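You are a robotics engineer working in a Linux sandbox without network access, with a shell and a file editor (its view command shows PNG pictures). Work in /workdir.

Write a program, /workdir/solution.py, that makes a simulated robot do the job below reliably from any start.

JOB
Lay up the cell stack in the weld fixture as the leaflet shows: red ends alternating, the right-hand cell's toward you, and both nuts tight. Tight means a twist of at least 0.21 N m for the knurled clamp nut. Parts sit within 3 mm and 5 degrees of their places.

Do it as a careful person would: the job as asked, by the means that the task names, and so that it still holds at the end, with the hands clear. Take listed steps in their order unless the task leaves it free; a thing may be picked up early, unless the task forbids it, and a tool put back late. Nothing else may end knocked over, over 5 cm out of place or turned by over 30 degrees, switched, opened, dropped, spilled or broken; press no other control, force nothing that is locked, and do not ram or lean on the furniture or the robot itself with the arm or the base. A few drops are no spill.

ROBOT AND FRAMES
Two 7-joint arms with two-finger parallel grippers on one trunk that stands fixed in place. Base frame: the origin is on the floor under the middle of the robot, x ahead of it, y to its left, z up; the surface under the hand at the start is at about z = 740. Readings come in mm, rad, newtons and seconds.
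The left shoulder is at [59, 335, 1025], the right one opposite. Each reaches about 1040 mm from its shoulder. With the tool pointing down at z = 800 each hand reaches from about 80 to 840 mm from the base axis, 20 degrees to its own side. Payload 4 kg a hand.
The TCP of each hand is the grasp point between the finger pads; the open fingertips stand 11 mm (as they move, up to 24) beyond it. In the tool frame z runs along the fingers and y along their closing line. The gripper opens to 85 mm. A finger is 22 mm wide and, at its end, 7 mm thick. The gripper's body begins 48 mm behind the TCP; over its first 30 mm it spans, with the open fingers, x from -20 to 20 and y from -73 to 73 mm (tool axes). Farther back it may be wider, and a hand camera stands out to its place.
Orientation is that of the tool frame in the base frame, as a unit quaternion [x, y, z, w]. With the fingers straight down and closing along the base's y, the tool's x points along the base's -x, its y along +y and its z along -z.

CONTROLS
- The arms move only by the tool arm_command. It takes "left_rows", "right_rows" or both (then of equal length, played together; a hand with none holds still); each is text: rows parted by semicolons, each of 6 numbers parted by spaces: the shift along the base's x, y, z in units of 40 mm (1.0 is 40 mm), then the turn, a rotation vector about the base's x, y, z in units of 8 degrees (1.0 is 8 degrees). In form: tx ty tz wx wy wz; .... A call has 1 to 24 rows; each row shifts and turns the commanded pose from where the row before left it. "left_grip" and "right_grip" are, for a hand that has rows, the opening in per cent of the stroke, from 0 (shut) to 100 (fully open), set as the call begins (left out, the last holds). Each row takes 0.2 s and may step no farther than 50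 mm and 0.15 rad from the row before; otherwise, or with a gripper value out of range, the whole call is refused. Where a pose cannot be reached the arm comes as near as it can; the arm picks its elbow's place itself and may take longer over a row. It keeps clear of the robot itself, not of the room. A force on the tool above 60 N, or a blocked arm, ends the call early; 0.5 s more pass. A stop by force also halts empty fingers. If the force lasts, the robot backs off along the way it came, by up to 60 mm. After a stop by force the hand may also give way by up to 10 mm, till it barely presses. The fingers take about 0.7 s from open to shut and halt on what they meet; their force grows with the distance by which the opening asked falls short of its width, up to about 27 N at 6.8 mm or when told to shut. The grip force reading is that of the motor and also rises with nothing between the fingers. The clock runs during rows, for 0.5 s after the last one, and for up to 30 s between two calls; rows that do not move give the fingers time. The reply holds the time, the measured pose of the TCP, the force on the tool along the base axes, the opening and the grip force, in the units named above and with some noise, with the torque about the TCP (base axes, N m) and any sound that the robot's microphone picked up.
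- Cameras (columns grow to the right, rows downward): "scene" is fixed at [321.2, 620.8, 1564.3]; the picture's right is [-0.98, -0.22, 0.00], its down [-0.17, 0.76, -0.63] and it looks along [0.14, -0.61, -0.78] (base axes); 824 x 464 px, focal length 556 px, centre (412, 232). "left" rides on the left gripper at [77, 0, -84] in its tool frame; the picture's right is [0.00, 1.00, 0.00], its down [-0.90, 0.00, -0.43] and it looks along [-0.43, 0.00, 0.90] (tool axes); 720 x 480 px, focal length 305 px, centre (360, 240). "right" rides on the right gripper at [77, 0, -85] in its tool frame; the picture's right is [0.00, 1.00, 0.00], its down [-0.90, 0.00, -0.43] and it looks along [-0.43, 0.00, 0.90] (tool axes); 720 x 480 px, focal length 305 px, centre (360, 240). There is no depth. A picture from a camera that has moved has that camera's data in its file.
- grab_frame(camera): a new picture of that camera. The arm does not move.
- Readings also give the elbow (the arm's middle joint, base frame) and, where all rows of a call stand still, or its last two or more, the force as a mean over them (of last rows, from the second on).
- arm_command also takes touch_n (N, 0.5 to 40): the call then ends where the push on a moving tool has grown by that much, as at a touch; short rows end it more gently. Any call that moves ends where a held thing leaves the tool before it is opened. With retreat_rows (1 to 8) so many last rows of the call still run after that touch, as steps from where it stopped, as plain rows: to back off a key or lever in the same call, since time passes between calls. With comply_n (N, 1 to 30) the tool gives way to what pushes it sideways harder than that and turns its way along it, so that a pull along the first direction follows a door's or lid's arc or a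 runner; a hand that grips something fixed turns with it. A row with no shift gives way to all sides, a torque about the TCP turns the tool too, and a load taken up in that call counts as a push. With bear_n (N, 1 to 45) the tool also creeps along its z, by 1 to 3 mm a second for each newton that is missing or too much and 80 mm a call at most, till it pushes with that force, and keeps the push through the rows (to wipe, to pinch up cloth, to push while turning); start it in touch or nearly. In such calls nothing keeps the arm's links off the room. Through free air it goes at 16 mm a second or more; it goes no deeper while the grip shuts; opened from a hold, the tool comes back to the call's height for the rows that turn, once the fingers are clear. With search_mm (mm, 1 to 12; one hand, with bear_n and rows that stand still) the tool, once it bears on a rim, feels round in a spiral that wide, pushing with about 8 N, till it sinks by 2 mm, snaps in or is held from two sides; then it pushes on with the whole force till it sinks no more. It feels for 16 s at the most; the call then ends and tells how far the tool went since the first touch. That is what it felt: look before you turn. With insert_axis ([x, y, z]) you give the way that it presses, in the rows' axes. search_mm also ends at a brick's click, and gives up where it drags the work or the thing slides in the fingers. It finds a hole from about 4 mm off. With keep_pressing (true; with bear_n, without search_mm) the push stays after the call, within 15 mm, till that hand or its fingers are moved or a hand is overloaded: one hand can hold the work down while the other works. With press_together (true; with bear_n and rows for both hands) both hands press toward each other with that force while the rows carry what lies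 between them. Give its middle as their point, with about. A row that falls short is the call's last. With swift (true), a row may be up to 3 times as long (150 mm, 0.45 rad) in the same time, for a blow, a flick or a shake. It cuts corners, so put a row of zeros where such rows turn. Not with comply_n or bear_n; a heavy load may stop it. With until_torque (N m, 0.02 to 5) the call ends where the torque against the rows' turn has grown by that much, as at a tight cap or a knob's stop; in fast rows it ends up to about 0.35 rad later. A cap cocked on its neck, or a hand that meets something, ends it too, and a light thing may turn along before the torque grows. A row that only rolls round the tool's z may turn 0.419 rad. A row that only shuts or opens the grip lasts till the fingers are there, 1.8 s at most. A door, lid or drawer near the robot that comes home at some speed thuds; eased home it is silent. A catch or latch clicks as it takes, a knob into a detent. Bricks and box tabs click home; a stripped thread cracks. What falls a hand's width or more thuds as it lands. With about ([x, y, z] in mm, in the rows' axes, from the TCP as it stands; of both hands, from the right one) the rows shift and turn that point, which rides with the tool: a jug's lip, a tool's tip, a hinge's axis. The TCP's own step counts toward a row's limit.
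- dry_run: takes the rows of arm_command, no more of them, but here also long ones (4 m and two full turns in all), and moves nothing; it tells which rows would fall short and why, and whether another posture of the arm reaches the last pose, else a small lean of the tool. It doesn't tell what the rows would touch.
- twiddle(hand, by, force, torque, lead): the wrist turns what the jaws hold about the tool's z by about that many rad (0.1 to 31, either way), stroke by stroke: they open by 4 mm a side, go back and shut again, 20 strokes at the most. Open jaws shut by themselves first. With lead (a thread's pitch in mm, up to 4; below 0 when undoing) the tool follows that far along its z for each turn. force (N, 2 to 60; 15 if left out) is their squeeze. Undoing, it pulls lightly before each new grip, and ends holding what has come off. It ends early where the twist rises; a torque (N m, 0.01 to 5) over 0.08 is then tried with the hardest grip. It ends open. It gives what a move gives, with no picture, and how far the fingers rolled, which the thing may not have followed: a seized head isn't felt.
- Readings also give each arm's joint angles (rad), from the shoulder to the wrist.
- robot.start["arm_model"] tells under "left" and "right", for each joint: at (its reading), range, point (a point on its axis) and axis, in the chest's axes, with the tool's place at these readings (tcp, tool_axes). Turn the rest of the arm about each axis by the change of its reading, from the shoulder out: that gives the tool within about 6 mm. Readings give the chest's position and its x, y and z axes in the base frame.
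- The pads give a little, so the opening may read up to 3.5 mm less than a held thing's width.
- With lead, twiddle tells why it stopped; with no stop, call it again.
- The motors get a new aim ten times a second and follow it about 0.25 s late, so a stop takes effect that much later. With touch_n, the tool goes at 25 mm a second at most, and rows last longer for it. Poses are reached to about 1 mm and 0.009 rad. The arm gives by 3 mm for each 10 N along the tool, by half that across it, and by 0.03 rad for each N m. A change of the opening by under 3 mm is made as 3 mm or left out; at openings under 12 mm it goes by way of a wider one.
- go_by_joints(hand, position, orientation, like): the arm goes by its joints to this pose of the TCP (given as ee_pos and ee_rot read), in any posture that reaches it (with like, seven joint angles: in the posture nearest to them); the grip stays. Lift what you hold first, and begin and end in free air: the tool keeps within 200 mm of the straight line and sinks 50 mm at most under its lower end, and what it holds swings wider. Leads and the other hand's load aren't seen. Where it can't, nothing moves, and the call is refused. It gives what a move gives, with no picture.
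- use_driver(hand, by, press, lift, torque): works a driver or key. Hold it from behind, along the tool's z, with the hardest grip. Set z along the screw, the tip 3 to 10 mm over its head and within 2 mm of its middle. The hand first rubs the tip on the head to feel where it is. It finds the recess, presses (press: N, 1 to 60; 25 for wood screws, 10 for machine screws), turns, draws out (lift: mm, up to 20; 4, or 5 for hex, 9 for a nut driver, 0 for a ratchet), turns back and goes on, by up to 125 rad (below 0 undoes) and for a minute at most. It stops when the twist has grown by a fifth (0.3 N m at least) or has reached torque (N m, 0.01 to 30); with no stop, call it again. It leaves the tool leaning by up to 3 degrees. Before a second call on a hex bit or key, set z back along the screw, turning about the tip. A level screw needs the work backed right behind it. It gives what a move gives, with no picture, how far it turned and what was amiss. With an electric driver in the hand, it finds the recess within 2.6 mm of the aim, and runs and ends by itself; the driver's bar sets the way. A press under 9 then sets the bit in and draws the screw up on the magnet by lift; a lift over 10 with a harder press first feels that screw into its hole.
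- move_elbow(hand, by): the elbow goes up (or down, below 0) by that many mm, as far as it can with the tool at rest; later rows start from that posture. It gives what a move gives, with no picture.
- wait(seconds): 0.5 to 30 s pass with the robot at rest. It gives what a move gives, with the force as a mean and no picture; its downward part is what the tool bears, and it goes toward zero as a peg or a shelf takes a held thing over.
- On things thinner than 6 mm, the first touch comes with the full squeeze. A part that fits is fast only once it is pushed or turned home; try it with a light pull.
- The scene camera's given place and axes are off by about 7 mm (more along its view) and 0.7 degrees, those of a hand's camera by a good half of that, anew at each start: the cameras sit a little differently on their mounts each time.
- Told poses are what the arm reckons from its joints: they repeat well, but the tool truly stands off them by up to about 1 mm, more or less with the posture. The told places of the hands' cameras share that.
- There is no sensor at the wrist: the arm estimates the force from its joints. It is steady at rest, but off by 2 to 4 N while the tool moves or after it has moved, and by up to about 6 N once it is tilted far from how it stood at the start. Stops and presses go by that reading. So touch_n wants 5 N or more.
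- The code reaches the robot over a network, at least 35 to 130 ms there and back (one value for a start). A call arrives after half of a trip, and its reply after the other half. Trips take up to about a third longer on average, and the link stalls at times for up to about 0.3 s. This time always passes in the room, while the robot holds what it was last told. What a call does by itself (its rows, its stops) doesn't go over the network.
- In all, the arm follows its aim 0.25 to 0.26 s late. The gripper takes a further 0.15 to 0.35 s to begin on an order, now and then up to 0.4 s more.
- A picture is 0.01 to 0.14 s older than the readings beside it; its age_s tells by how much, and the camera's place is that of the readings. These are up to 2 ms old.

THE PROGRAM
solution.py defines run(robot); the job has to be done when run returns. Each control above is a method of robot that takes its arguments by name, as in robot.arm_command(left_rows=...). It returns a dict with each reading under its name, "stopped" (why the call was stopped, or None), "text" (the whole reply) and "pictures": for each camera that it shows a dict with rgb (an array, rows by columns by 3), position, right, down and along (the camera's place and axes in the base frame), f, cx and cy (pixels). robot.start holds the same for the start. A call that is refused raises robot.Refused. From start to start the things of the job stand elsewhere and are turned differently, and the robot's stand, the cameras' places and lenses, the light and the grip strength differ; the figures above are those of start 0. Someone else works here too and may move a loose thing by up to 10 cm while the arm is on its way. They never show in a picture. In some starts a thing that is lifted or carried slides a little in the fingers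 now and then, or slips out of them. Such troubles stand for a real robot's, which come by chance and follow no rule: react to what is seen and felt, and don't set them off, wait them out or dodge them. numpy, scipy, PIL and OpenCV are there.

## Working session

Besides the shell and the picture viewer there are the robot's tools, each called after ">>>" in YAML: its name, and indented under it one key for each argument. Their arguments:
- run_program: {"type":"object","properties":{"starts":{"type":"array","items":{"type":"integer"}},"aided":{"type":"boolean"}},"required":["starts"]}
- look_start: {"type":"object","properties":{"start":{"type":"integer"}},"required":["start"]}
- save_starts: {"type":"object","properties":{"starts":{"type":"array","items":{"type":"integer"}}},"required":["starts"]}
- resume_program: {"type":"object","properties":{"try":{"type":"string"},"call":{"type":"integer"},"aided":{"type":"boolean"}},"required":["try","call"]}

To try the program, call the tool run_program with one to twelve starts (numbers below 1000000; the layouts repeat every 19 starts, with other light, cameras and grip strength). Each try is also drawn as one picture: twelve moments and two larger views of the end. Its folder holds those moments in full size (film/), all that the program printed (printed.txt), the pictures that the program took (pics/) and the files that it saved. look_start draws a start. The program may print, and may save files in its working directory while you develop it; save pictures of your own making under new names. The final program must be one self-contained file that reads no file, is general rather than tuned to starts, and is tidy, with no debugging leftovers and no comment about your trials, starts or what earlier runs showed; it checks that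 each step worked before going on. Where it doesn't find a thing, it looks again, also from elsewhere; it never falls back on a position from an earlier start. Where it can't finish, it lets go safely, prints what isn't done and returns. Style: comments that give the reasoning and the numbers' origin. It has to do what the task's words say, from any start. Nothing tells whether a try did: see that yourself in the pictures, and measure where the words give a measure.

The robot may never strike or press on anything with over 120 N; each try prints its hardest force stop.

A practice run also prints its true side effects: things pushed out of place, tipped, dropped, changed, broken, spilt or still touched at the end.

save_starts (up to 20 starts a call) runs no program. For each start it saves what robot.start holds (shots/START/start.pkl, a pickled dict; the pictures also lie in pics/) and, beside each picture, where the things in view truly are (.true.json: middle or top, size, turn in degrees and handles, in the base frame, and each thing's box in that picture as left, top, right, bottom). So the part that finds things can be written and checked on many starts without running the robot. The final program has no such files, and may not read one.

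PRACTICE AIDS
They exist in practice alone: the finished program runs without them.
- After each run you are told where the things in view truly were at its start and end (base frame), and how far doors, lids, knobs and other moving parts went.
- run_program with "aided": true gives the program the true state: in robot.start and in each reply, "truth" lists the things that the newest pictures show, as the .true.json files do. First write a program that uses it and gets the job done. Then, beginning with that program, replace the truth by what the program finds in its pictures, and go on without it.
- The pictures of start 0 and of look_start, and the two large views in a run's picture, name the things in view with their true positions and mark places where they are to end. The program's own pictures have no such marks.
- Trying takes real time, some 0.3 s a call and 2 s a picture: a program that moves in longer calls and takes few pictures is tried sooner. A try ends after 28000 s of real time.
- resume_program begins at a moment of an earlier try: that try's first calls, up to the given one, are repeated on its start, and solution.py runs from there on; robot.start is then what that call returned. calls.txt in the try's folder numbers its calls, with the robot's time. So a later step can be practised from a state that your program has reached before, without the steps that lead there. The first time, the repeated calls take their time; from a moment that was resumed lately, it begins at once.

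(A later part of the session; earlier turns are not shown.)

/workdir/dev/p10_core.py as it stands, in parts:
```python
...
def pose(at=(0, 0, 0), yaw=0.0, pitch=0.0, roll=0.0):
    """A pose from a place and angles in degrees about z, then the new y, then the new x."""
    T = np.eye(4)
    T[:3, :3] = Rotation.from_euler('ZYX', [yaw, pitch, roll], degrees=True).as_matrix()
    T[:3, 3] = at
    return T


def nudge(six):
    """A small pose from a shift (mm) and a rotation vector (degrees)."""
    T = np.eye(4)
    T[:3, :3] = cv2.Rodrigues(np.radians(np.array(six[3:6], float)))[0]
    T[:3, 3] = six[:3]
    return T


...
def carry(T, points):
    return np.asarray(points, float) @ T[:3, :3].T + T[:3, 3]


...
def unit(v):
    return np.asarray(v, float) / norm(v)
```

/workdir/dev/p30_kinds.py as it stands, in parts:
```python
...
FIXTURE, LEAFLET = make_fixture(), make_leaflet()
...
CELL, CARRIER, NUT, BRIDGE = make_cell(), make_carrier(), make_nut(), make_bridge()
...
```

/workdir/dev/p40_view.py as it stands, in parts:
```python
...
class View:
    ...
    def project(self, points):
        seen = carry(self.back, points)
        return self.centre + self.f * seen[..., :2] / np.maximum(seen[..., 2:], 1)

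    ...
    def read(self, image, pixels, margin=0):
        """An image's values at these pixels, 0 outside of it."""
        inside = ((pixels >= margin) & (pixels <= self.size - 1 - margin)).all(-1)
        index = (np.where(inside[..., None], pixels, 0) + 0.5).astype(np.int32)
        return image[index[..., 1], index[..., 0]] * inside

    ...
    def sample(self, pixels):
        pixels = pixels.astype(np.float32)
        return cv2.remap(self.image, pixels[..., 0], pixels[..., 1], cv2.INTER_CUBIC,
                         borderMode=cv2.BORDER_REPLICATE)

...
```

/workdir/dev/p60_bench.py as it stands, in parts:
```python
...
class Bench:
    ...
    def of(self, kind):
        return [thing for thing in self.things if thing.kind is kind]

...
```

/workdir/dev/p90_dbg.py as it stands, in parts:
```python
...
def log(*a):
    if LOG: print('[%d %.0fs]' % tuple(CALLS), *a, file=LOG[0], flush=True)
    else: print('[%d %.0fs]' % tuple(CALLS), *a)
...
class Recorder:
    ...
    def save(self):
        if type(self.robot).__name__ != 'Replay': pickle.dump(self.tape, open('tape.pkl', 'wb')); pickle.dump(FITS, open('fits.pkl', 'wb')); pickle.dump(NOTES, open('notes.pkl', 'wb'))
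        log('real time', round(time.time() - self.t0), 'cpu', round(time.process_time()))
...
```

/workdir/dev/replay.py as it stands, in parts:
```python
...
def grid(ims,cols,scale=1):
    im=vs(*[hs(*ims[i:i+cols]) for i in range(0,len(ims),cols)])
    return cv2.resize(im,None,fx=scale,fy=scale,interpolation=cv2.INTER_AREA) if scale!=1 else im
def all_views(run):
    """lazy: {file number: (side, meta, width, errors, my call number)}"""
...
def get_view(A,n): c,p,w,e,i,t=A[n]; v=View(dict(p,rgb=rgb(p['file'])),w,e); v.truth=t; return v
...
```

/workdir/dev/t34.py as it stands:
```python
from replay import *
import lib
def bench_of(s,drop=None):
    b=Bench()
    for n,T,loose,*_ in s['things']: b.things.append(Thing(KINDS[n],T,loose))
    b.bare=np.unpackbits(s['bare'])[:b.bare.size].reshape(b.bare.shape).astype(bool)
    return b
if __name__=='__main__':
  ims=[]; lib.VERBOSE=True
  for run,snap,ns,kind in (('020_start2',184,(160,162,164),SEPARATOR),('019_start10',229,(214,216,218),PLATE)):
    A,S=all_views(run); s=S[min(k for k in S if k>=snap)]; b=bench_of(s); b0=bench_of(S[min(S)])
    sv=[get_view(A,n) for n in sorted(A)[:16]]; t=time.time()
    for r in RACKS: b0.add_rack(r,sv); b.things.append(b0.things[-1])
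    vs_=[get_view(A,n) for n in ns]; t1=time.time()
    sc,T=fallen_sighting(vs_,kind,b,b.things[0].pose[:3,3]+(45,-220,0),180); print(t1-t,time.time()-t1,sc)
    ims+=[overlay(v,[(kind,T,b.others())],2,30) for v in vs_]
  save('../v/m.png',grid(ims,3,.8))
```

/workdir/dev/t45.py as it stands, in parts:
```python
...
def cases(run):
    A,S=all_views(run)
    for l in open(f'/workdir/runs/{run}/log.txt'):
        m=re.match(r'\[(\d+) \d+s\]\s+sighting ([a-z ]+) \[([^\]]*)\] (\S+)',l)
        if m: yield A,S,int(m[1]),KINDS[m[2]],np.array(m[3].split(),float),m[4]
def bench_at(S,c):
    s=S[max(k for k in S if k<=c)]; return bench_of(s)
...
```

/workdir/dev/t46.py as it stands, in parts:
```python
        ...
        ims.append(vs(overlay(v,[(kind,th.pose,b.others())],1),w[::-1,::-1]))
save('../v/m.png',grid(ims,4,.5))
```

```bash
cd /workdir/dev; cat p30_kinds.py
```

```text
# ---------------------------------------------------------------- the things of the job
# Sizes in mm, measured by fitting these shapes to close pictures. Each thing's frame is under
# the middle of its foot; in the finished stack its axes are the fixture's (x away from the
# robot, y to the left), or those turned by half a turn.

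class Kind(Shape):
    """A sort of thing: its shape, and the patches of colour by which it is first spotted."""

    def __init__(self, name, count, height, period, step, colours):
        super().__init__(step)
        self.name, self.count, self.height, self.colours = name, count, height, colours
        self.period = period        # the turn (degrees) after which it looks the same; 0: round
        self.mass = 0.0             # kg, where it matters
        self.patches = []           # (colour, points); the search starts from the very first point
        self.skin = []              # (colour, point, normal) on all sides, to find it when it has fallen

    def paint(self, colour, xs, ys, z):
        self.patches.append((colour, np.array([(x, y, z) for x in xs for y in ys], float)))
        if colour in self.colours:
            self.skin += [(colour, point, Z) for point in self.patches[-1][1]]

    def paint_ring(self, colour, half_x, half_y, z):
        a = np.radians(np.arange(15, 360, 30))
        self.patches.append((colour, np.c_[half_x * np.cos(a), half_y * np.sin(a), z + 0 * a]))

    def coat(self, colour, low, high, faces):
        """Skin along the rims of some of a box's faces, which are given by their normals."""
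        low, high = np.array(low, float), np.array(high, float)
        for face in faces:
            lines = [[(a, b)[int(n > 0)]] if n else np.linspace(a + 2, b - 2, 2 + int((b - a) / 22))
                     for a, b, n in zip(low, high, face)]
            self.skin += [(colour, point, face) for point in np.array(list(itertools.product(*lines)))
                          if (np.minimum(point - low, high - point) < 2.1).sum() > 1]

    def coat_rod(self, colour, radius, z0, z1):
        for out in (pose(yaw=yaw)[:3, 0] for yaw in range(0, 360, 36)):
            self.skin += [(colour, radius * out + z * Z, out) for z in (z0 + 2, z1 - 2)]
            self.skin += [(colour, (radius - 2) * out + z * Z, face) for z, face in ((z0, -Z), (z1, Z))]


PITCH = 30.33           # of the cells and the separators' slots
PLATE_Y = 63.4          # the pressure plates' slots
STUD_Y = 96.0
TERMINAL_X = 55.0
FLOOR, COMB_TOP, STUD_TOP = 14.0, 62.0, 128.0


def make_fixture():
    kind = Kind('weld fixture', 1, STUD_TOP, 180, 3.0, ('slate', 'cream', 'pale'))
    kind.frame(0, 0, 12.2, 96.9, 116.9)
    kind.solid((-96.9, -116.9, 0), (96.9, 116.9, 12.2))
    for a in (-1, 1):
        # The combs' walls are upright to 58.3; above that their teeth are chamfered.
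        kind.solid((a * 74.8, -80, 0), (a * 92, 80, 58.3))
        kind.solid((a * 77.3, -78, 58.3), (a * 89.5, 78, COMB_TOP))
        kind.edge((a * 92, -80, 58.3), (a * 92, 80, 58.3), a * X, a * X)
        kind.edge((a * 92, -80, FLOOR), (a * 92, 80, FLOOR), a * X, a * X)
        for b in (-1, 1):
            kind.ring(a * 86, b * 106, 14.35, 3.7)
            kind.edge((a * 74.8, b * 80, 58.3), (a * 92, b * 80, 58.3), Z, b * Y)
            kind.edge((a * 92, b * 80, FLOOR), (a * 92, b * 80, 58.3), a * X, b * Y)
            for tooth in ((2, PITCH - 2), (PITCH + 2, 59), (68, 80)):
                for z in (FLOOR, 58.3):
                    kind.edge(*[(a * 74.8, b * y, z) for y in tooth], -a * X, -a * X)
                for y in tooth:
                    kind.edge((a * 74.8, b * y, FLOOR), (a * 74.8, b * y, 58.3), -a * X, -a * X)
        kind.rod(0, a * STUD_Y, 7, FLOOR, 104)
        kind.rod(0, a * STUD_Y, 4, 104, STUD_TOP)
        kind.ring(0, a * STUD_Y, 104, 7)
        kind.ring(0, a * STUD_Y, STUD_TOP, 3.3)
    for a in (-1, 1):
        kind.paint('cream', (a * 84,), (15, -15, 45, -45, 74, -74), COMB_TOP)
        kind.paint('slate', (-75, -55, -35, 35, 55, 75), (a * 109,), FLOOR)
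        kind.paint('no slate', (-70, -45, 45, 70), (a * 124,), FLOOR)
    kind.paint('slate', (-30, 0, 30), (-50, 0, 50), FLOOR)
    return kind


def make_leaflet():
    """An A3 tent card, 424 wide, that leans back by 30 degrees from its foot line."""
    kind = Kind('leaflet', 1, 260, 360, 6.0, ('grey', 'dark', 'blue', 'red', 'yellow', 'metal'))
    for z in range(0, 260, 20):
        kind.solid((0.577 * z, -215, z), (200, 215, z + 20))
    return kind


RACK_FLOOR = 5.0


def make_rack(name, half_x, half_y, height, slots):
    """Two rows of teeth on a base. slots: for each its y, its half width and the kind it takes."""
    kind = Kind(name, 1, height, 180, 3.0, ('dark',))
    kind.slots = slots
    kind.frame(0, 0, RACK_FLOOR, half_x, half_y)
    kind.solid((-half_x, -half_y, 0), (half_x, half_y, RACK_FLOOR))
    walls = [-half_y] + [y + a * half for y, half, _ in slots for a in (-1, 1)] + [half_y]
    for a, y0, y1 in ((a, *tooth) for a in (-1, 1) for tooth in zip(walls[::2], walls[1::2])):
        kind.block((a * 37.3, y0, RACK_FLOOR), (a * 52.8, y1, height))
        kind.solid((a * 39, y0 + 1.5, height), (a * 51, y1 - 1.5, height + 2.7))        # the chamfered top
    return kind


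def make_sheet(name, count, thickness, height, colour, face_colour):
    kind = Kind(name, count, height, 180, 2.0, (face_colour,))
    kind.bevel = 0.5
    kind.block((-80, -thickness / 2, 0), (80, thickness / 2, height))
    kind.coat(face_colour, *kind.boxes[0], (Y, -Y) if thickness < 5 else (X, -X, Y, -Y, Z, -Z))
    # Only the top edge spans the whole length when it is seen from above.
    for a in (-1, 1):
        kind.paint(colour, (a * 73, a * 77), (0,), height)
        kind.paint('no ' + colour, (a * 85, a * 90), (0,), height)
    kind.paint(colour, np.arange(-60, 61, 20), (0,), height)
    return kind


def make_cell():
    """Its x points to the red end."""
    kind = Kind('cell', 4, 91, 360, 2.0, ('blue', 'pale', 'red', 'dark'))
    kind.mass = 0.72
    kind.block((-73.8, -13, 0), (73.8, 13, 91))
    kind.coat('blue', *kind.boxes[0], (X, -X, Y, -Y, -Z))
    kind.frame(0, 0, 91.6, 10.2, 5.1)                   # the vent
    for a, colour in ((1, 'red'), (-1, 'dark')):
        kind.frame(a * TERMINAL_X, 0, 94.2, 10, 8.6)
        kind.solid((a * 45, -8.6, 91), (a * 65, 8.6, 94.2))
        kind.edge((a * 24.15, -12, 91), (a * 24.15, 12, 91), Z, Z)
        kind.paint(colour, (a * 28, a * 40.5, a * 69.5), (-8, 8), 91)
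        kind.paint('pale', (a * 51, a * 59), (-4, 4), 94.2)
    kind.paint('pale', (-19, -8, 8, 19), (-8, 0, 8), 91)
    return kind


def make_carrier():
    kind = Kind('busbar carrier', 1, 25, 360, 2.5, ('dark', 'red'))
    kind.coat('dark', (-74, -66, 0), (74, 66, 8), (Z, -Z))
    kind.coat('dark', (-14.7, -110, 0), (14.7, 110, 8), (Z, -Z))
    kind.solid((-74, -66, 0), (74, 66, 8))
    kind.solid((-14.7, -110, 0), (14.7, 110, 8))
    kind.solid((-11, -50, 8), (11, 50, 22.7))
    kind.solid((-9.1, -50, 22.7), (9.1, 50, 24.6))
    kind.frame(0, 0, 24.6, 9.1, 50)
    kind.frame(-30.5, -46.2, 8, 8.7, 12.15)             # the red label
    kind.frame(-TERMINAL_X, 0, 8, 13.15, 27.15)
    kind.paint('red', (-36, -25), (-54.5, -38), 8)
    kind.paint('dark', (-4, 4), (-40, -15, 15, 40), 25)
    kind.paint('dark', (-28, 32), (-25, 0, 25), 8)
    for a in (-1, 1):
        kind.edge((a * 74, -66, 8), (a * 74, 66, 8), Z, Z)
        kind.edge((-14.7, a * 110, 8), (14.7, a * 110, 8), Z, Z)
        kind.ring(0, a * STUD_Y, 8, 4.55)
        for b in (-1, 1):
            kind.edge((b * 14.7, a * 66, 8), (b * 74, a * 66, 8), Z, Z)
            kind.edge((b * 14.7, a * 66, 8), (b * 14.7, a * 110, 8), Z, Z)
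        kind.frame(TERMINAL_X, a * PITCH, 8, 13.15, 27.15)
        kind.frame(-TERMINAL_X, a * 1.5 * PITCH, 8, 13.15, 11.7)
        kind.paint('dark', (-10, 10), (a * 78, a * 104), 8)
        kind.paint('bench', (a * TERMINAL_X,), (-45, -15, 15, 45), 4)
    return kind


def make_nut():
    kind = Kind('clamp nut', 2, 15.5, 0, 1.5, ('brass',))
    for z, face in ((15, Z), (0.5, -Z)):
        kind.ring(0, 0, z, 14.65, face)
        kind.ring(0, 0, z, 4.4, face)
    kind.rod(0, 0, 14.5, 0, 15)
    kind.coat_rod('brass', 14, 0, 15)
    kind.paint_ring('brass', 10, 10, 15)
    kind.paint_ring('no brass', 25, 25, 10)
    kind.paint_ring('bench', 27, 27, 8)
    return kind


def make_lug(name, colour):
    kind = Kind(name, 1, 22.2, 180, 1.2, (colour, 'metal'))
    kind.frame(0, 0, 2, 12, 10.5)
    kind.frame(0, 0, 0, 12, 10.5, -Z)
    kind.solid((-12, -10.5, 0), (12, 10.5, 2))
    kind.coat('metal', *kind.boxes[0], (-Z,))
    kind.rod(0, 0, 7.75, 2, 20.3)
    kind.coat_rod(colour, 7.5, 3, 20.3)
    kind.ring(0, 0, 20.3, 7.75)
    kind.ring(0, 0, 22.2, 4)
    kind.paint_ring(colour, 6.2, 6.2, 19)
    kind.paint('metal', (0,), (0,), 22.2)
    kind.paint('metal', (-9.5, 9.5), (-8, 8), 2)
    kind.paint_ring('bench', 24, 24, 6)
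    return kind


def make_bridge():
    kind = Kind('bridge busbar', 3, 20, 180, 1.5, ('orange', 'metal'))
    kind.frame(0, 0, 2.5, 12, 26)
    kind.frame(0, 0, 0, 12, 26, -Z)
    kind.solid((-12, -26, 0), (12, 26, 2.4))
    kind.coat('metal', *kind.boxes[0], (-Z,))
    kind.block((-12, -7.9, 2.5), (12, 7.9, 17.8))
    kind.coat('orange', *kind.boxes[1], (X, -X, Y, -Y))
    kind.paint('orange', (0, -8, 8), (0, -4, 4), 19)
    for a in (-1, 1):
        kind.paint('metal', (-8, 0, 8), (a * 17, a * 23), 2.5)
    kind.paint_ring('bench', 24, 38, 5)
    return kind


FIXTURE, LEAFLET = make_fixture(), make_leaflet()
SEPARATOR = make_sheet('separator', 3, 3, 80, 'yellow', 'yellow')
PLATE = make_sheet('pressure plate', 2, 7.6, 83.5, 'pale', 'grey')
CELL, CARRIER, NUT, BRIDGE = make_cell(), make_carrier(), make_nut(), make_bridge()
RED_LUG, BLACK_LUG = make_lug('red pole lug', 'red'), make_lug('black pole lug', 'dark')
SHEETS, LUGS, BUSBARS = (SEPARATOR, PLATE), (RED_LUG, BLACK_LUG), (BRIDGE, RED_LUG, BLACK_LUG)
PARTS = (CELL, CARRIER, SEPARATOR, PLATE, BRIDGE, NUT, RED_LUG, BLACK_LUG)      # large ones first
RACKS = (make_rack('sheet rack', 75, 100, 30, [(y, 5, PLATE) if abs(y) == 80 else (y, 2.3, SEPARATOR) for y in range(-80, 81, 40)]),
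         make_rack('cell rack', 80, 116, 21, [(y, 14.25, CELL) for y in range(-87, 88, 58)]))


def fingertip(width):
    """How far the fingertips stand beyond the TCP: the fingers swing on links 57 mm long."""
    return math.sqrt(57.15 ** 2 - (36.6 - (85 - width) / 2) ** 2) - 32.9


def make_fingers(width):
    """The fingers and their links at an opening, in the tool frame."""
    shape, tip, half = Shape(2.0), fingertip(width), width / 2
    shape.solid((-20, -40, -90), (20, 40, -52))
    for a in (-1, 1):
        for half_x, y0, y1, z0, z1 in ((11, half, half + 7.5, tip - 7, tip),
                                       (11, half, half + 12, tip - 41, tip - 7),
                                       (13.5, half, half + 21, tip - 46, tip - 41),
                                       (13.5, half, half + 31, tip - 62, tip - 46),
                                       (18, half / 2, 62 + width / 7, -100, tip - 58)):
            shape.solid((-half_x, a * y0, z0), (half_x, a * y1, z1))
    return shape


@functools.lru_cache(64)
def make_gripper(width):
    """The fingers with the gripper's body, the camera and the wrist."""
    shape = make_fingers(width)
    shape.solid((-55, -45, -130), (45, 45, -80))
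    shape.solid((60, -25, -125), (102, 25, -80))
    shape.solid((-55, -55, -310), (88, 55, -125))
    return shape


def make_open_pads():
    """The edges of the open fingers that show their place to the hand's own camera."""
    shape = Shape(1.0)
    for a in (-1, 1):
        shape.edge((-11, a * 42.55, -24), (-11, a * 42.55, 8), -a * Y, -a * Y)
        shape.edge((-8, a * 42.55, 11), (8, a * 42.55, 11), -a * Y, -a * Y)
        shape.edge((11, a * 43.9, -26.5), (11, a * 48.8, -26.5), X, X)
        for y in (43.9, 48.8):
            shape.edge((11, a * y, -26.5), (11, a * y, 7), X, X)
    return shape
```

```bash
cd /workdir/dev; python3 - <<'E'
from replay import *
import sys
ims=[]
for run,calls in (('023_start9',(54,58,123)),('023_start15',(54,58,117)),('023_start16',(427,431,433))):
    A,S=all_views(run)
    for c in calls:
        n=max(k for k in A if A[k][4]<=c); v=get_view(A,n); im=np.ascontiguousarray(np.clip(v.image,0,255).astype(np.uint8)[::-1,::-1]); cv2.putText(im,'%s %d %s'%(run,A[n][4],A[n][0]),(5,20),0,.7,(255,255,0),2); ims.append(im)
save('../v/m.png',grid(ims,3,0.75))
E
```

```text
(no output)
```

View /workdir/v/m.png

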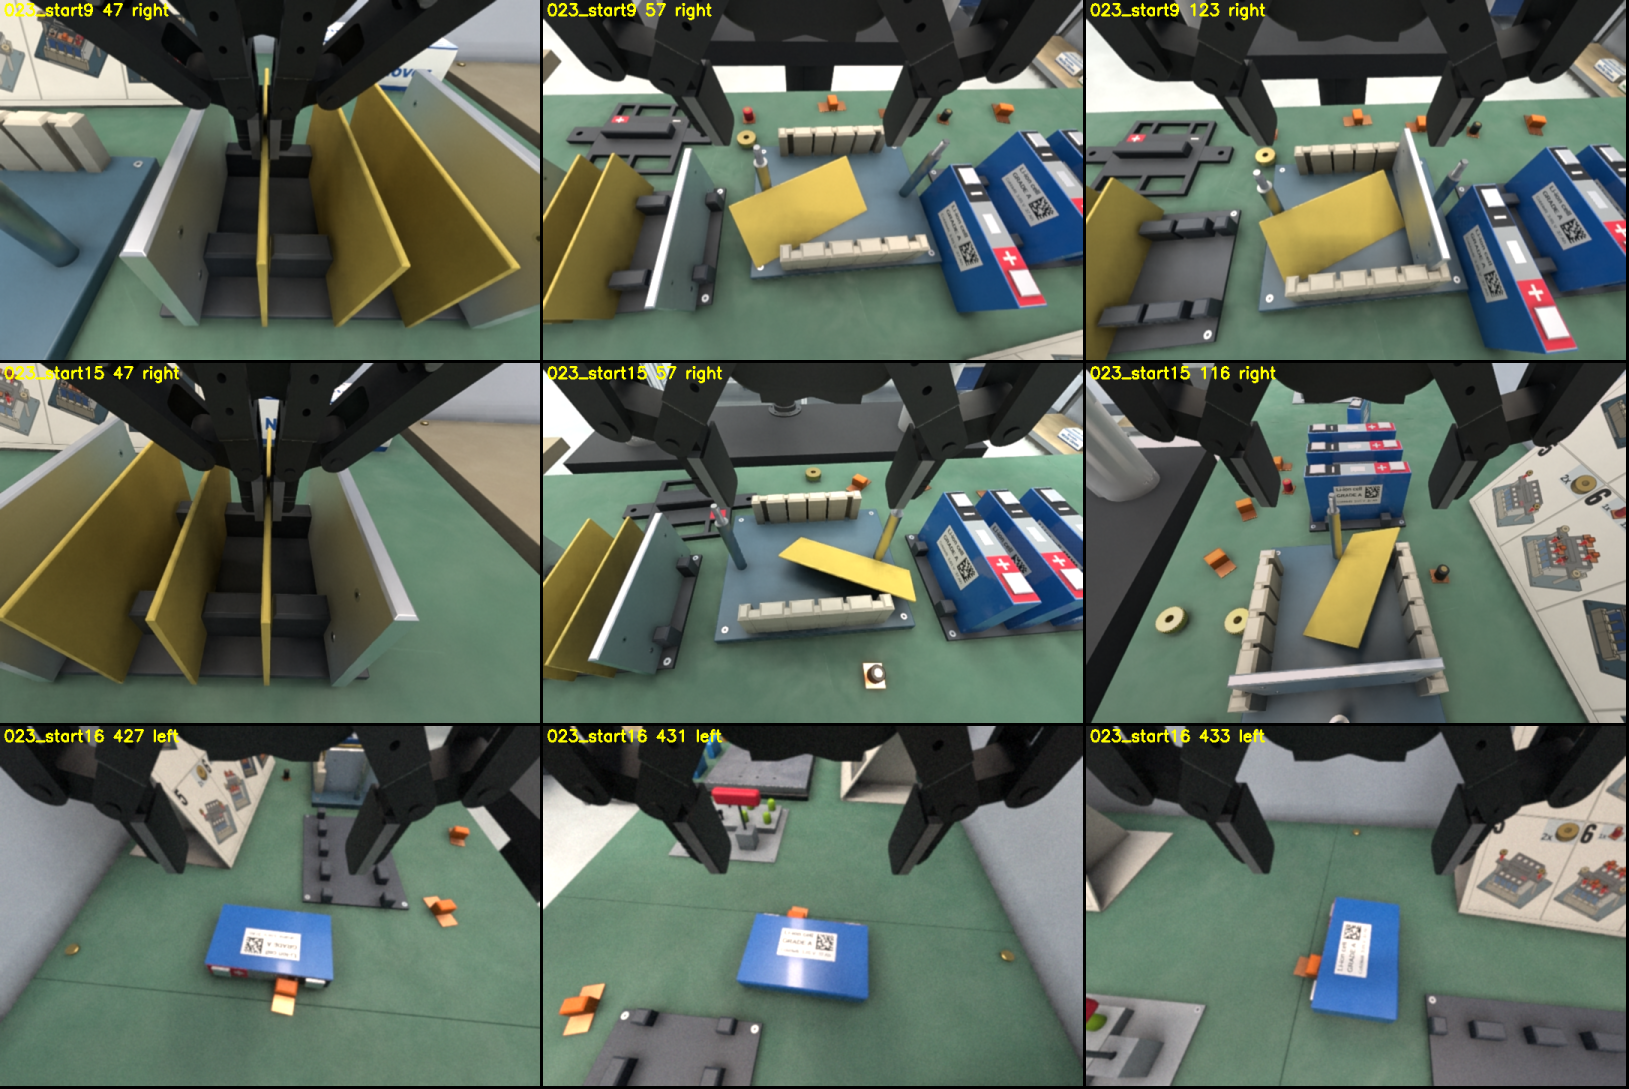

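```bash
cd /workdir/dev; cat t45.py t46.py; cat p40_view.py | sed -n 1,150p
```

```text
# finder test on recorded search rounds: python3 t45.py [filter]
from t34 import *
import re,sys,lib
def cases(run):
    A,S=all_views(run)
    for l in open(f'/workdir/runs/{run}/log.txt'):
        m=re.match(r'\[(\d+) \d+s\]\s+sighting ([a-z ]+) \[([^\]]*)\] (\S+)',l)
        if m: yield A,S,int(m[1]),KINDS[m[2]],np.array(m[3].split(),float),m[4]
def bench_at(S,c):
    s=S[max(k for k in S if k<=c)]; return bench_of(s)
if __name__=='__main__':
    ims=[]
    for run in sys.argv[2:]:
        for A,S,c,kind,near,old in cases(run):
            if sys.argv[1] not in kind.name+' all' or c>450: continue
            ns=[n for n in sorted(A) if A[n][4]<=c][-4:]; vs_=[get_view(A,n) for n in ns]; b=bench_at(S,c)
            tr=[t for t in (vs_[-1].truth['things'] if isinstance(vs_[-1].truth,dict) else vs_[-1].truth or [])]
            for t in list(b.things):
                if t.kind in PARTS and t.kind is kind and not true_near(tr,kind,t.pose) or t.kind is kind and t.fallen and norm(t.middle[:2]-near[:2])<75: b.things.remove(t)
            t0=time.time(); sc,th=fallen_sighting(vs_,kind,b,near,180)
            print(run,c,kind.name,near[:2],'old',old,'new %.2f'%sc,show(th.pose),true_near(tr,kind,th.pose),'%.0fs'%(time.time()-t0),flush=True)
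from t45 import *
ims=[]; lib.VERBOSE=True
for run,cc in [a.split(':') for a in sys.argv[1:]]:
  for A,S,c,kind,near,old in cases(run):
    if c!=int(cc): continue
    ns=[n for n in sorted(A) if A[n][4]<=c][-4:]; vs_=[get_view(A,n) for n in ns]; b=bench_at(S,c)
    tr=vs_[-1].truth; tr=tr['things'] if isinstance(tr,dict) else tr
    for t in list(b.things):
        if t.kind is kind and (not true_near(tr,kind,t.pose) or t.fallen and norm(t.middle[:2]-near[:2])<60): b.things.remove(t)
    print([(t.kind.name,show(t.pose)) for t in b.things if t.kind in SHEETS],true_all(tr,kind))
    cl=[Clues(v,kind,b) for v in vs_]; sc,th=fallen_sighting(vs_,kind,b,near,180)
    for v,k in zip(vs_,cl):
        w=np.uint8(np.clip(np.stack([k.worth[0],k.worth[-1],k.worth[-1]],-1)*127+127,0,255))
        ims.append(vs(overlay(v,[(kind,th.pose,b.others())],1),w[::-1,::-1]))
save('../v/m.png',grid(ims,4,.5))


# ---------------------------------------------------------------- pictures

BENCH_Z = 740.0

# The hand camera in the tool frame, as the task gives it.
MOUNT = pose((76.85, 0, -84.55), pitch=-25.48) @ pose(yaw=90)

# Ranges of log(red / green), log(blue / green) and log(brightest / 128), taken from samples
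# of each material in pictures whose light is evened out on the green bench mat.
COLOURS = {'bench': ((-0.45, -0.12), (-0.33, -0.04), (-0.8, 0.5)),
           'slate': ((-0.55, -0.05), (0.0, 0.45), (-0.8, 0.8)),
           'cream': ((-0.06, 0.2), (-0.3, 0.08), (0.05, 9)),
           'pale': ((-0.12, 0.18), (-0.2, 0.18), (-0.2, 9)),
           'grey': ((-0.19, 0.18), (-0.18, 0.22), (-0.6, 9)),
           'blue': ((-9, -0.35), (0.28, 9), (-9, 9)),
           'dark': ((-0.15, 0.25), (-0.2, 0.28), (-9, 0.0)),
           'red': ((0.35, 9), (-0.2, 9), (-9, 9)),
           'orange': ((0.28, 9), (-9, -0.3), (-9, 9)),
           'yellow': ((-0.1, 0.32), (-9, -0.25), (-9, 9)),
           'brass': ((-0.08, 0.28), (-1.3, 0.0), (-0.4, 9)),
           'metal': ((-0.06, 0.85), (-1.3, 0.0), (-0.4, 9))}


class View:
    """One picture of a hand's camera."""

    def __init__(self, picture, width, errors):
        self.f = picture['f']
        self.centre = np.array([picture['cx'], picture['cy']]) - 0.5
        self.told = pose(picture['position'])
        axes = np.transpose([picture['right'], picture['down'], picture['along']])
        self.told[:3, :3] = Rotation.from_matrix(axes).as_matrix()
        self.correct(errors)
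        self.image = cv2.GaussianBlur(np.asarray(picture['rgb'], np.float32), (0, 0), 0.7)
        self.size = np.array(self.image.shape[1::-1])
        self.maps = {}
        # The mat is the only green thing; scaling it to one value takes out exposure and cast.
        some = self.image[::4, ::4].reshape(-1, 3)
        mat = some[(some[:, 1] > 1.12 * some[:, 0]) & (some[:, 1] > 1.03 * some[:, 2]) & (some[:, 1] > 40)]
        if len(mat) > 200:
            self.image *= np.float32((100, 128, 108) / np.median(mat, 0))
        self.open = np.ones(self.image.shape[:2], np.uint8)
        for low, high in make_fingers(width).boxes:
            corners = self.project(carry(self.tool, list(itertools.product(*zip(low - 1, high + 1)))))
            cv2.fillConvexPoly(self.open, cv2.convexHull(np.round(corners).astype(np.int32)), 0)

    def correct(self, errors):
        """Takes in what the told figures are off by: the camera on its mount (6 numbers), the
        fingers (3) and the whole arm (3)."""
        told = shifted(self.told, errors[9:12])
        self.camera, self.tool = told @ nudge(errors[:6]), told @ inv(MOUNT) @ pose(errors[6:9])
        self.back = inv(self.camera)

    def project(self, points):
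        seen = carry(self.back, points)
        return self.centre + self.f * seen[..., :2] / np.maximum(seen[..., 2:], 1)

    def rays(self, pixels):
        """For each pixel, the step along its line of sight that goes 1 mm deeper into the picture."""
        return np.c_[(pixels - self.centre) / self.f, np.ones(len(pixels))] @ self.camera[:3, :3].T

    def on_plane(self, pixels, z):
        """Where the rays through these pixels meet a level plane."""
        rays = self.rays(pixels)
        return self.camera[:3, 3] + rays * (z - self.camera[2, 3]) / np.minimum(rays[:, 2:], -1e-3)

    def read(self, image, pixels, margin=0):
        """An image's values at these pixels, 0 outside of it."""
        inside = ((pixels >= margin) & (pixels <= self.size - 1 - margin)).all(-1)
        index = (np.where(inside[..., None], pixels, 0) + 0.5).astype(np.int32)
        return image[index[..., 1], index[..., 0]] * inside

    def shows(self, points, margin=0):
        """Which points are in the picture and not behind the fingers."""
        return self.read(self.open, self.project(points), margin) > 0

    def looks_down_on(self, points, degrees):
        """Which points are seen at no more than this angle from straight above."""
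        ray = self.camera[:3, 3] - points
        return ray[..., 2] > np.linalg.norm(ray, axis=-1) * math.cos(math.radians(degrees))

    def sample(self, pixels):
        pixels = pixels.astype(np.float32)
        return cv2.remap(self.image, pixels[..., 0], pixels[..., 1], cv2.INTER_CUBIC,
                         borderMode=cv2.BORDER_REPLICATE)

    def colour(self, name):
        """How well each pixel beside the fingers fits a colour, from 0 to 255; 'no red' is the
        opposite of 'red'."""
        if not self.maps:
            red, green, blue = cv2.split(np.log(self.image + 4))
            tones = (red - green, blue - green, np.maximum(np.maximum(red, green), blue) - math.log(132))
            for key, ranges in COLOURS.items():
                inside = [np.minimum(tone - low, high - tone) for tone, (low, high) in zip(tones, ranges)]
                self.maps[key] = np.uint8(255 * np.clip(0.5 + np.minimum.reduce(inside) / 0.08, 0, 1)) * self.open
        if name not in self.maps:
            self.maps[name] = (255 - self.maps[name[3:]]) * self.open
        return self.maps[name]


def colour_match(view, patches, places, turn):
    """How well the picture's colours fit a thing, turned by the pose `turn`, at each of these
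    places: a product over its patches, in which one wrong patch leaves a quarter."""
    score = np.ones(len(places))
    for colour, points in patches:
        left = np.flatnonzero(score > 0.4)
        pixels = view.project(places[left, None] + points @ turn[:3, :3].T)
        shown = view.read(view.open, pixels)
        fitting = view.read(view.colour(colour), pixels).sum(1) / 255
        # A patch that is out of sight counts as doubtful, not as wrong.
        score[left] *= (0.004 + (fitting + 0.003) / (shown.sum(1) + 0.01)) ** 0.25
    return score


def colour_at(view, kind, T, alone=False):
    """The same at one pose; alone: whatever lies round the thing."""
    patches = [patch for patch in kind.patches if not (alone and patch[0].startswith(('no ', 'bench')))]
    return colour_match(view, patches, T[None, :3, 3], T)[0]


def guesses(view, kind, z, yaws, most):
    """The likeliest upright poses of a thing with its foot at height z, by colour alone: each
    pixel of its first colour is taken for its first point, at each of the turns."""
    colour, anchor = kind.patches[0][0], kind.patches[0][1][0]
    radius = max(np.abs(points[:, :2]).max() for _, points in kind.patches)
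    grain = 4.0 if kind.count == 1 and radius > 115 else 2.0
    rows, columns = np.nonzero(view.colour(colour) > 100)
    spots = view.on_plane(np.c_[columns, rows], z + anchor[2])
    spots = spots[view.looks_down_on(spots, 65 if grain > 2 else 52)]
    spots = spots[np.unique(np.round(spots[:, :2] / grain) @ (1, 1e4), return_index=True)[1]]
    places, scores = [], []
    for yaw in yaws:
        places.append(spots - carry(pose(yaw=yaw), anchor))
        scores.append(colour_match(view, kind.patches, places[-1], pose(yaw=yaw)))
    places, scores, turns = np.concatenate(places), np.concatenate(scores), np.repeat(yaws, len(spots))
    found = []
    while len(found) < most and scores.max(initial=0) > 0.45:
        best = scores.argmax()
        off, turn = np.linalg.norm(places - places[best], axis=1), wrap(turns - turns[best], kind.period or 360)
        # Colours fit over a range of poses; its middle is the best guess.
        weight = np.exp((scores - scores[best]) / 0.02) * (off < 6 * grain) * (np.abs(turn) < 40)
        weight /= weight.sum()
        found.append((scores[best], pose(weight @ places, turns[best] + weight @ turn)))
        scores[off < 8 * grain] = 0
    return found
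```

```bash
cd /workdir/dev; timeout 500 python3 t46.py 023_start16:433 023_start0:581 2>&1 | cut -c1-150 | awk 'NR<=14 || /^\[\]/ || (NR>30 && NR<45)'
```

```text
[('separator', '(548.19 -34.14 752.73 | 0.04 0.02 0.13)'), ('separator', '(548.15 -95.25 752.81 | -0.00 -0.11 0.50)'), ('pressure plate', '(548.08 -12
[0 0s]      0.53 -0.02 False (702.66 400.98 754.61 | -87.18 0.25 -2.35)
[0 0s]      0.54 -0.02 False (702.64 401.00 754.65 | -87.17 0.20 -2.32)
[0 0s]      0.54 -0.03 False (702.65 400.96 754.59 | -87.24 0.22 -2.33)
[0 0s]      0.54 -0.02 False (702.65 400.98 754.65 | -87.20 0.20 -2.32)
[0 0s]      0.5 -0.04 False (702.65 400.78 754.58 | -93.52 0.01 177.62)
[0 0s]      0.48 -0.08 False (702.64 401.92 755.25 | -91.95 -0.19 177.41)
[0 0s]      0.38 -0.07 False (707.29 401.03 753.26 | 86.19 -1.38 177.77)
[0 0s]      0.53 -0.04 False (702.65 401.01 754.66 | 87.17 -0.18 177.68)
[0 0s]      0.13 -0.07 True (681.18 406.55 792.73 | -177.97 6.81 10.20)
[0 0s]      0.17 -0.11 True (671.67 407.66 809.42 | -179.45 12.00 2.07)
[0 0s]      0.12 -0.08 True (802.19 438.33 798.78 | 148.61 -10.94 38.95)
[0 0s]      0.15 -0.12 True (792.87 453.21 791.51 | 152.32 -14.84 50.30)
[0 0s]      0.14 -0.08 True (786.31 446.12 785.68 | -152.24 0.70 -133.17)
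[0 0s]      0.13 -0.04 True (569.03 45.41 879.89 | -168.26 -43.99 173.68)
[0 0s]      0.16 -0.09 False (567.63 54.84 885.49 | -175.00 -44.88 -177.96)
[0 0s]      0.15 -0.04 True (569.02 40.45 879.39 | 172.55 43.91 -2.17)
[0 0s]      0.15 -0.07 True (573.99 35.66 873.96 | 170.95 50.97 0.60)
[0 0s]      0.22 -0.04 True (620.77 69.86 887.07 | 128.20 -36.58 72.14)
[0 0s]      0.18 -0.08 True (622.83 66.44 894.25 | 118.24 -37.74 72.84)
[0 0s]      0.13 -0.03 True (567.85 41.19 864.94 | 178.50 38.03 -1.50)
[0 0s]      0.13 -0.06 True (573.59 35.94 857.10 | -177.71 33.41 3.48)
[0 0s]      0.2 -0.04 True (623.47 66.00 891.43 | -130.35 36.06 -105.72)
[0 0s]      0.19 -0.08 True (623.16 65.72 894.95 | -118.63 38.39 -107.60)
[0 0s]      0.11 -0.03 False (627.73 25.79 808.52 | -168.33 -20.71 -170.69)
[0 0s]      0.12 -0.08 False (618.00 18.90 799.60 | -163.09 -20.68 -171.81)
```

View /workdir/v/m.png

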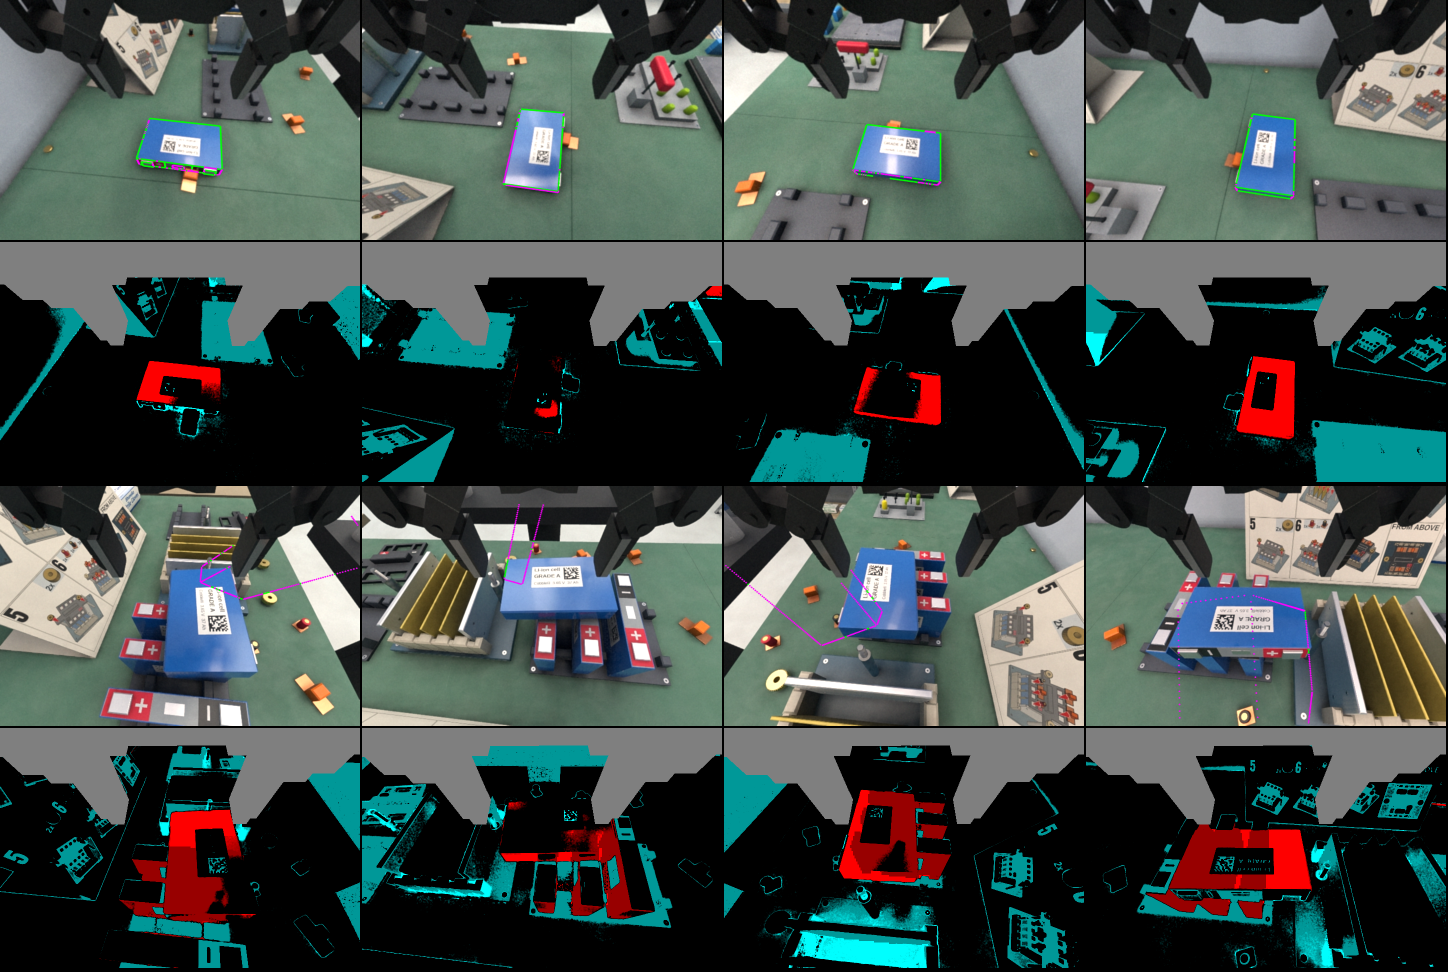

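```bash
cd /workdir/dev; cat > t49.py <<'E'
from t45 import *
for run,cc,T in (('023_start16',433,nudge([702.66,400.98,754.61,0,0,0])@pose(yaw=-2.35,roll=-87.2)),('023_start0',581,pose((604,78,853),-90,roll=86)),('023_start14',306,None),('023_start16',308,None)):
  for A,S,c,kind,near,old in cases(run):
    if c!=cc: continue
    ns=[n for n in sorted(A) if A[n][4]<=c][-4:]; vs_=[get_view(A,n) for n in ns]
    if T is None: T={'023_start14':pose((466.87,131.91,751.13),-86.38,roll=73.3),'023_start16':pose((694.21,66.10,764.46),-159.27,-9.74,86.01)}[run]@pose(45.5*Z)
    T0=T@pose(-45.5*Z)
    for v in vs_:
        pts=np.array([p for n,p,nn in CELL.skin if n=='blue' and (T0[:3,:3]@nn)@unit(v.camera[:3,3]-T[:3,3])>0.2]); pts=pts+(np.array([0,0,45])-pts)*[.06,0,.06]
        px=v.project(carry(T0,pts)); px=px[v.read(v.open,px)>0]; c_=np.log(v.sample(px[None])[0]+4)
        print(run,'r/g',np.percentile(c_[:,0]-c_[:,1],(10,50,75,90)),'b/g',np.percentile(c_[:,2]-c_[:,1],(10,25,50,90)),'br',np.percentile(c_.max(1)-math.log(132),(10,50,90)))
    # the fixture's floor
    for v in vs_[:2]:
        F=bench_at(S,c).of(FIXTURE)[0].pose; px=v.project(carry(F,[(x,y,14) for x in range(-70,71,20) for y in (-110,110)])); px=px[v.read(v.open,px)>0]
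        if len(px): c_=np.log(v.sample(px[None])[0]+4); print('   slate','r/g',np.percentile(c_[:,0]-c_[:,1],(10,50,90)),'b/g',np.percentile(c_[:,2]-c_[:,1],(10,50,90)))
E
python3 t49.py
```

```text
023_start16 r/g [-0.69 -0.57 -0.35 -0.28] b/g [0.33 0.38 0.46 0.51] br [0.38 0.44 0.53]
023_start16 r/g [-0.3  -0.17 -0.    0.01] b/g [0.1  0.14 0.28 0.34] br [0.43 0.53 0.65]
023_start16 r/g [-0.68 -0.48 -0.32 -0.16] b/g [0.27 0.3  0.4  0.49] br [-0.33  0.41  0.53]
023_start16 r/g [-0.85 -0.56 -0.51 -0.45] b/g [0.4  0.45 0.48 0.53] br [0.29 0.42 0.46]
   slate r/g [-0.25 -0.24 -0.24] b/g [0.09 0.11 0.12]
   slate r/g [-0.27 -0.25 -0.24] b/g [0.1  0.11 0.12]
023_start0 r/g [-0.89 -0.57 -0.31 -0.21] b/g [0.27 0.32 0.48 0.55] br [-0.03  0.4   0.5 ]
023_start0 r/g [-0.66 -0.27 -0.21 -0.14] b/g [0.21 0.27 0.32 0.52] br [-0.37  0.44  0.56]
023_start0 r/g [-0.92 -0.59 -0.42 -0.07] b/g [0.23 0.45 0.48 0.53] br [-0.21  0.37  0.44]
023_start0 r/g [-0.67 -0.62 -0.6  -0.31] b/g [0.46 0.48 0.5  0.52] br [0.21 0.32 0.38]
   slate r/g [-0.58  0.11  0.2 ] b/g [-0.8  -0.4   0.48]
   slate r/g [-0.21 -0.01  0.18] b/g [-0.78 -0.03  0.27]
023_start14 r/g [-0.98 -0.74 -0.66 -0.63] b/g [0.35 0.5  0.51 0.55] br [-0.13  0.38  0.44]
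023_start14 r/g [-0.43 -0.19 -0.16 -0.08] b/g [0.22 0.27 0.29 0.46] br [0.21 0.45 0.5 ]
023_start14 r/g [-0.97 -0.63 -0.6  -0.54] b/g [0.35 0.48 0.5  0.54] br [-0.32  0.28  0.37]
023_start14 r/g [-1.02 -0.72 -0.69 -0.68] b/g [0.47 0.49 0.5  0.53] br [0.32 0.36 0.38]
   slate r/g [-0.25  0.07  0.2 ] b/g [-0.79 -0.07  0.12]
   slate r/g [-0.11 -0.08  0.18] b/g [-0.77  0.05  0.07]
023_start16 r/g [-0.7  -0.6  -0.51 -0.48] b/g [0.3  0.44 0.48 0.51] br [-0.51  0.25  0.35]
023_start16 r/g [-0.67 -0.54 -0.28 -0.07] b/g [0.22 0.38 0.47 0.53] br [0.04 0.3  0.51]
023_start16 r/g [-0.8  -0.66 -0.61 -0.6 ] b/g [0.49 0.5  0.51 0.52] br [0.24 0.3  0.38]
023_start16 r/g [-0.89 -0.71 -0.63 -0.6 ] b/g [0.49 0.5  0.53 0.55] br [-0.    0.26  0.38]
   slate r/g [-0.27 -0.1  -0.04] b/g [0.02 0.06 0.1 ]
   slate r/g [-0.11 -0.04  0.02] b/g [-0.21 -0.03  0.08]
```

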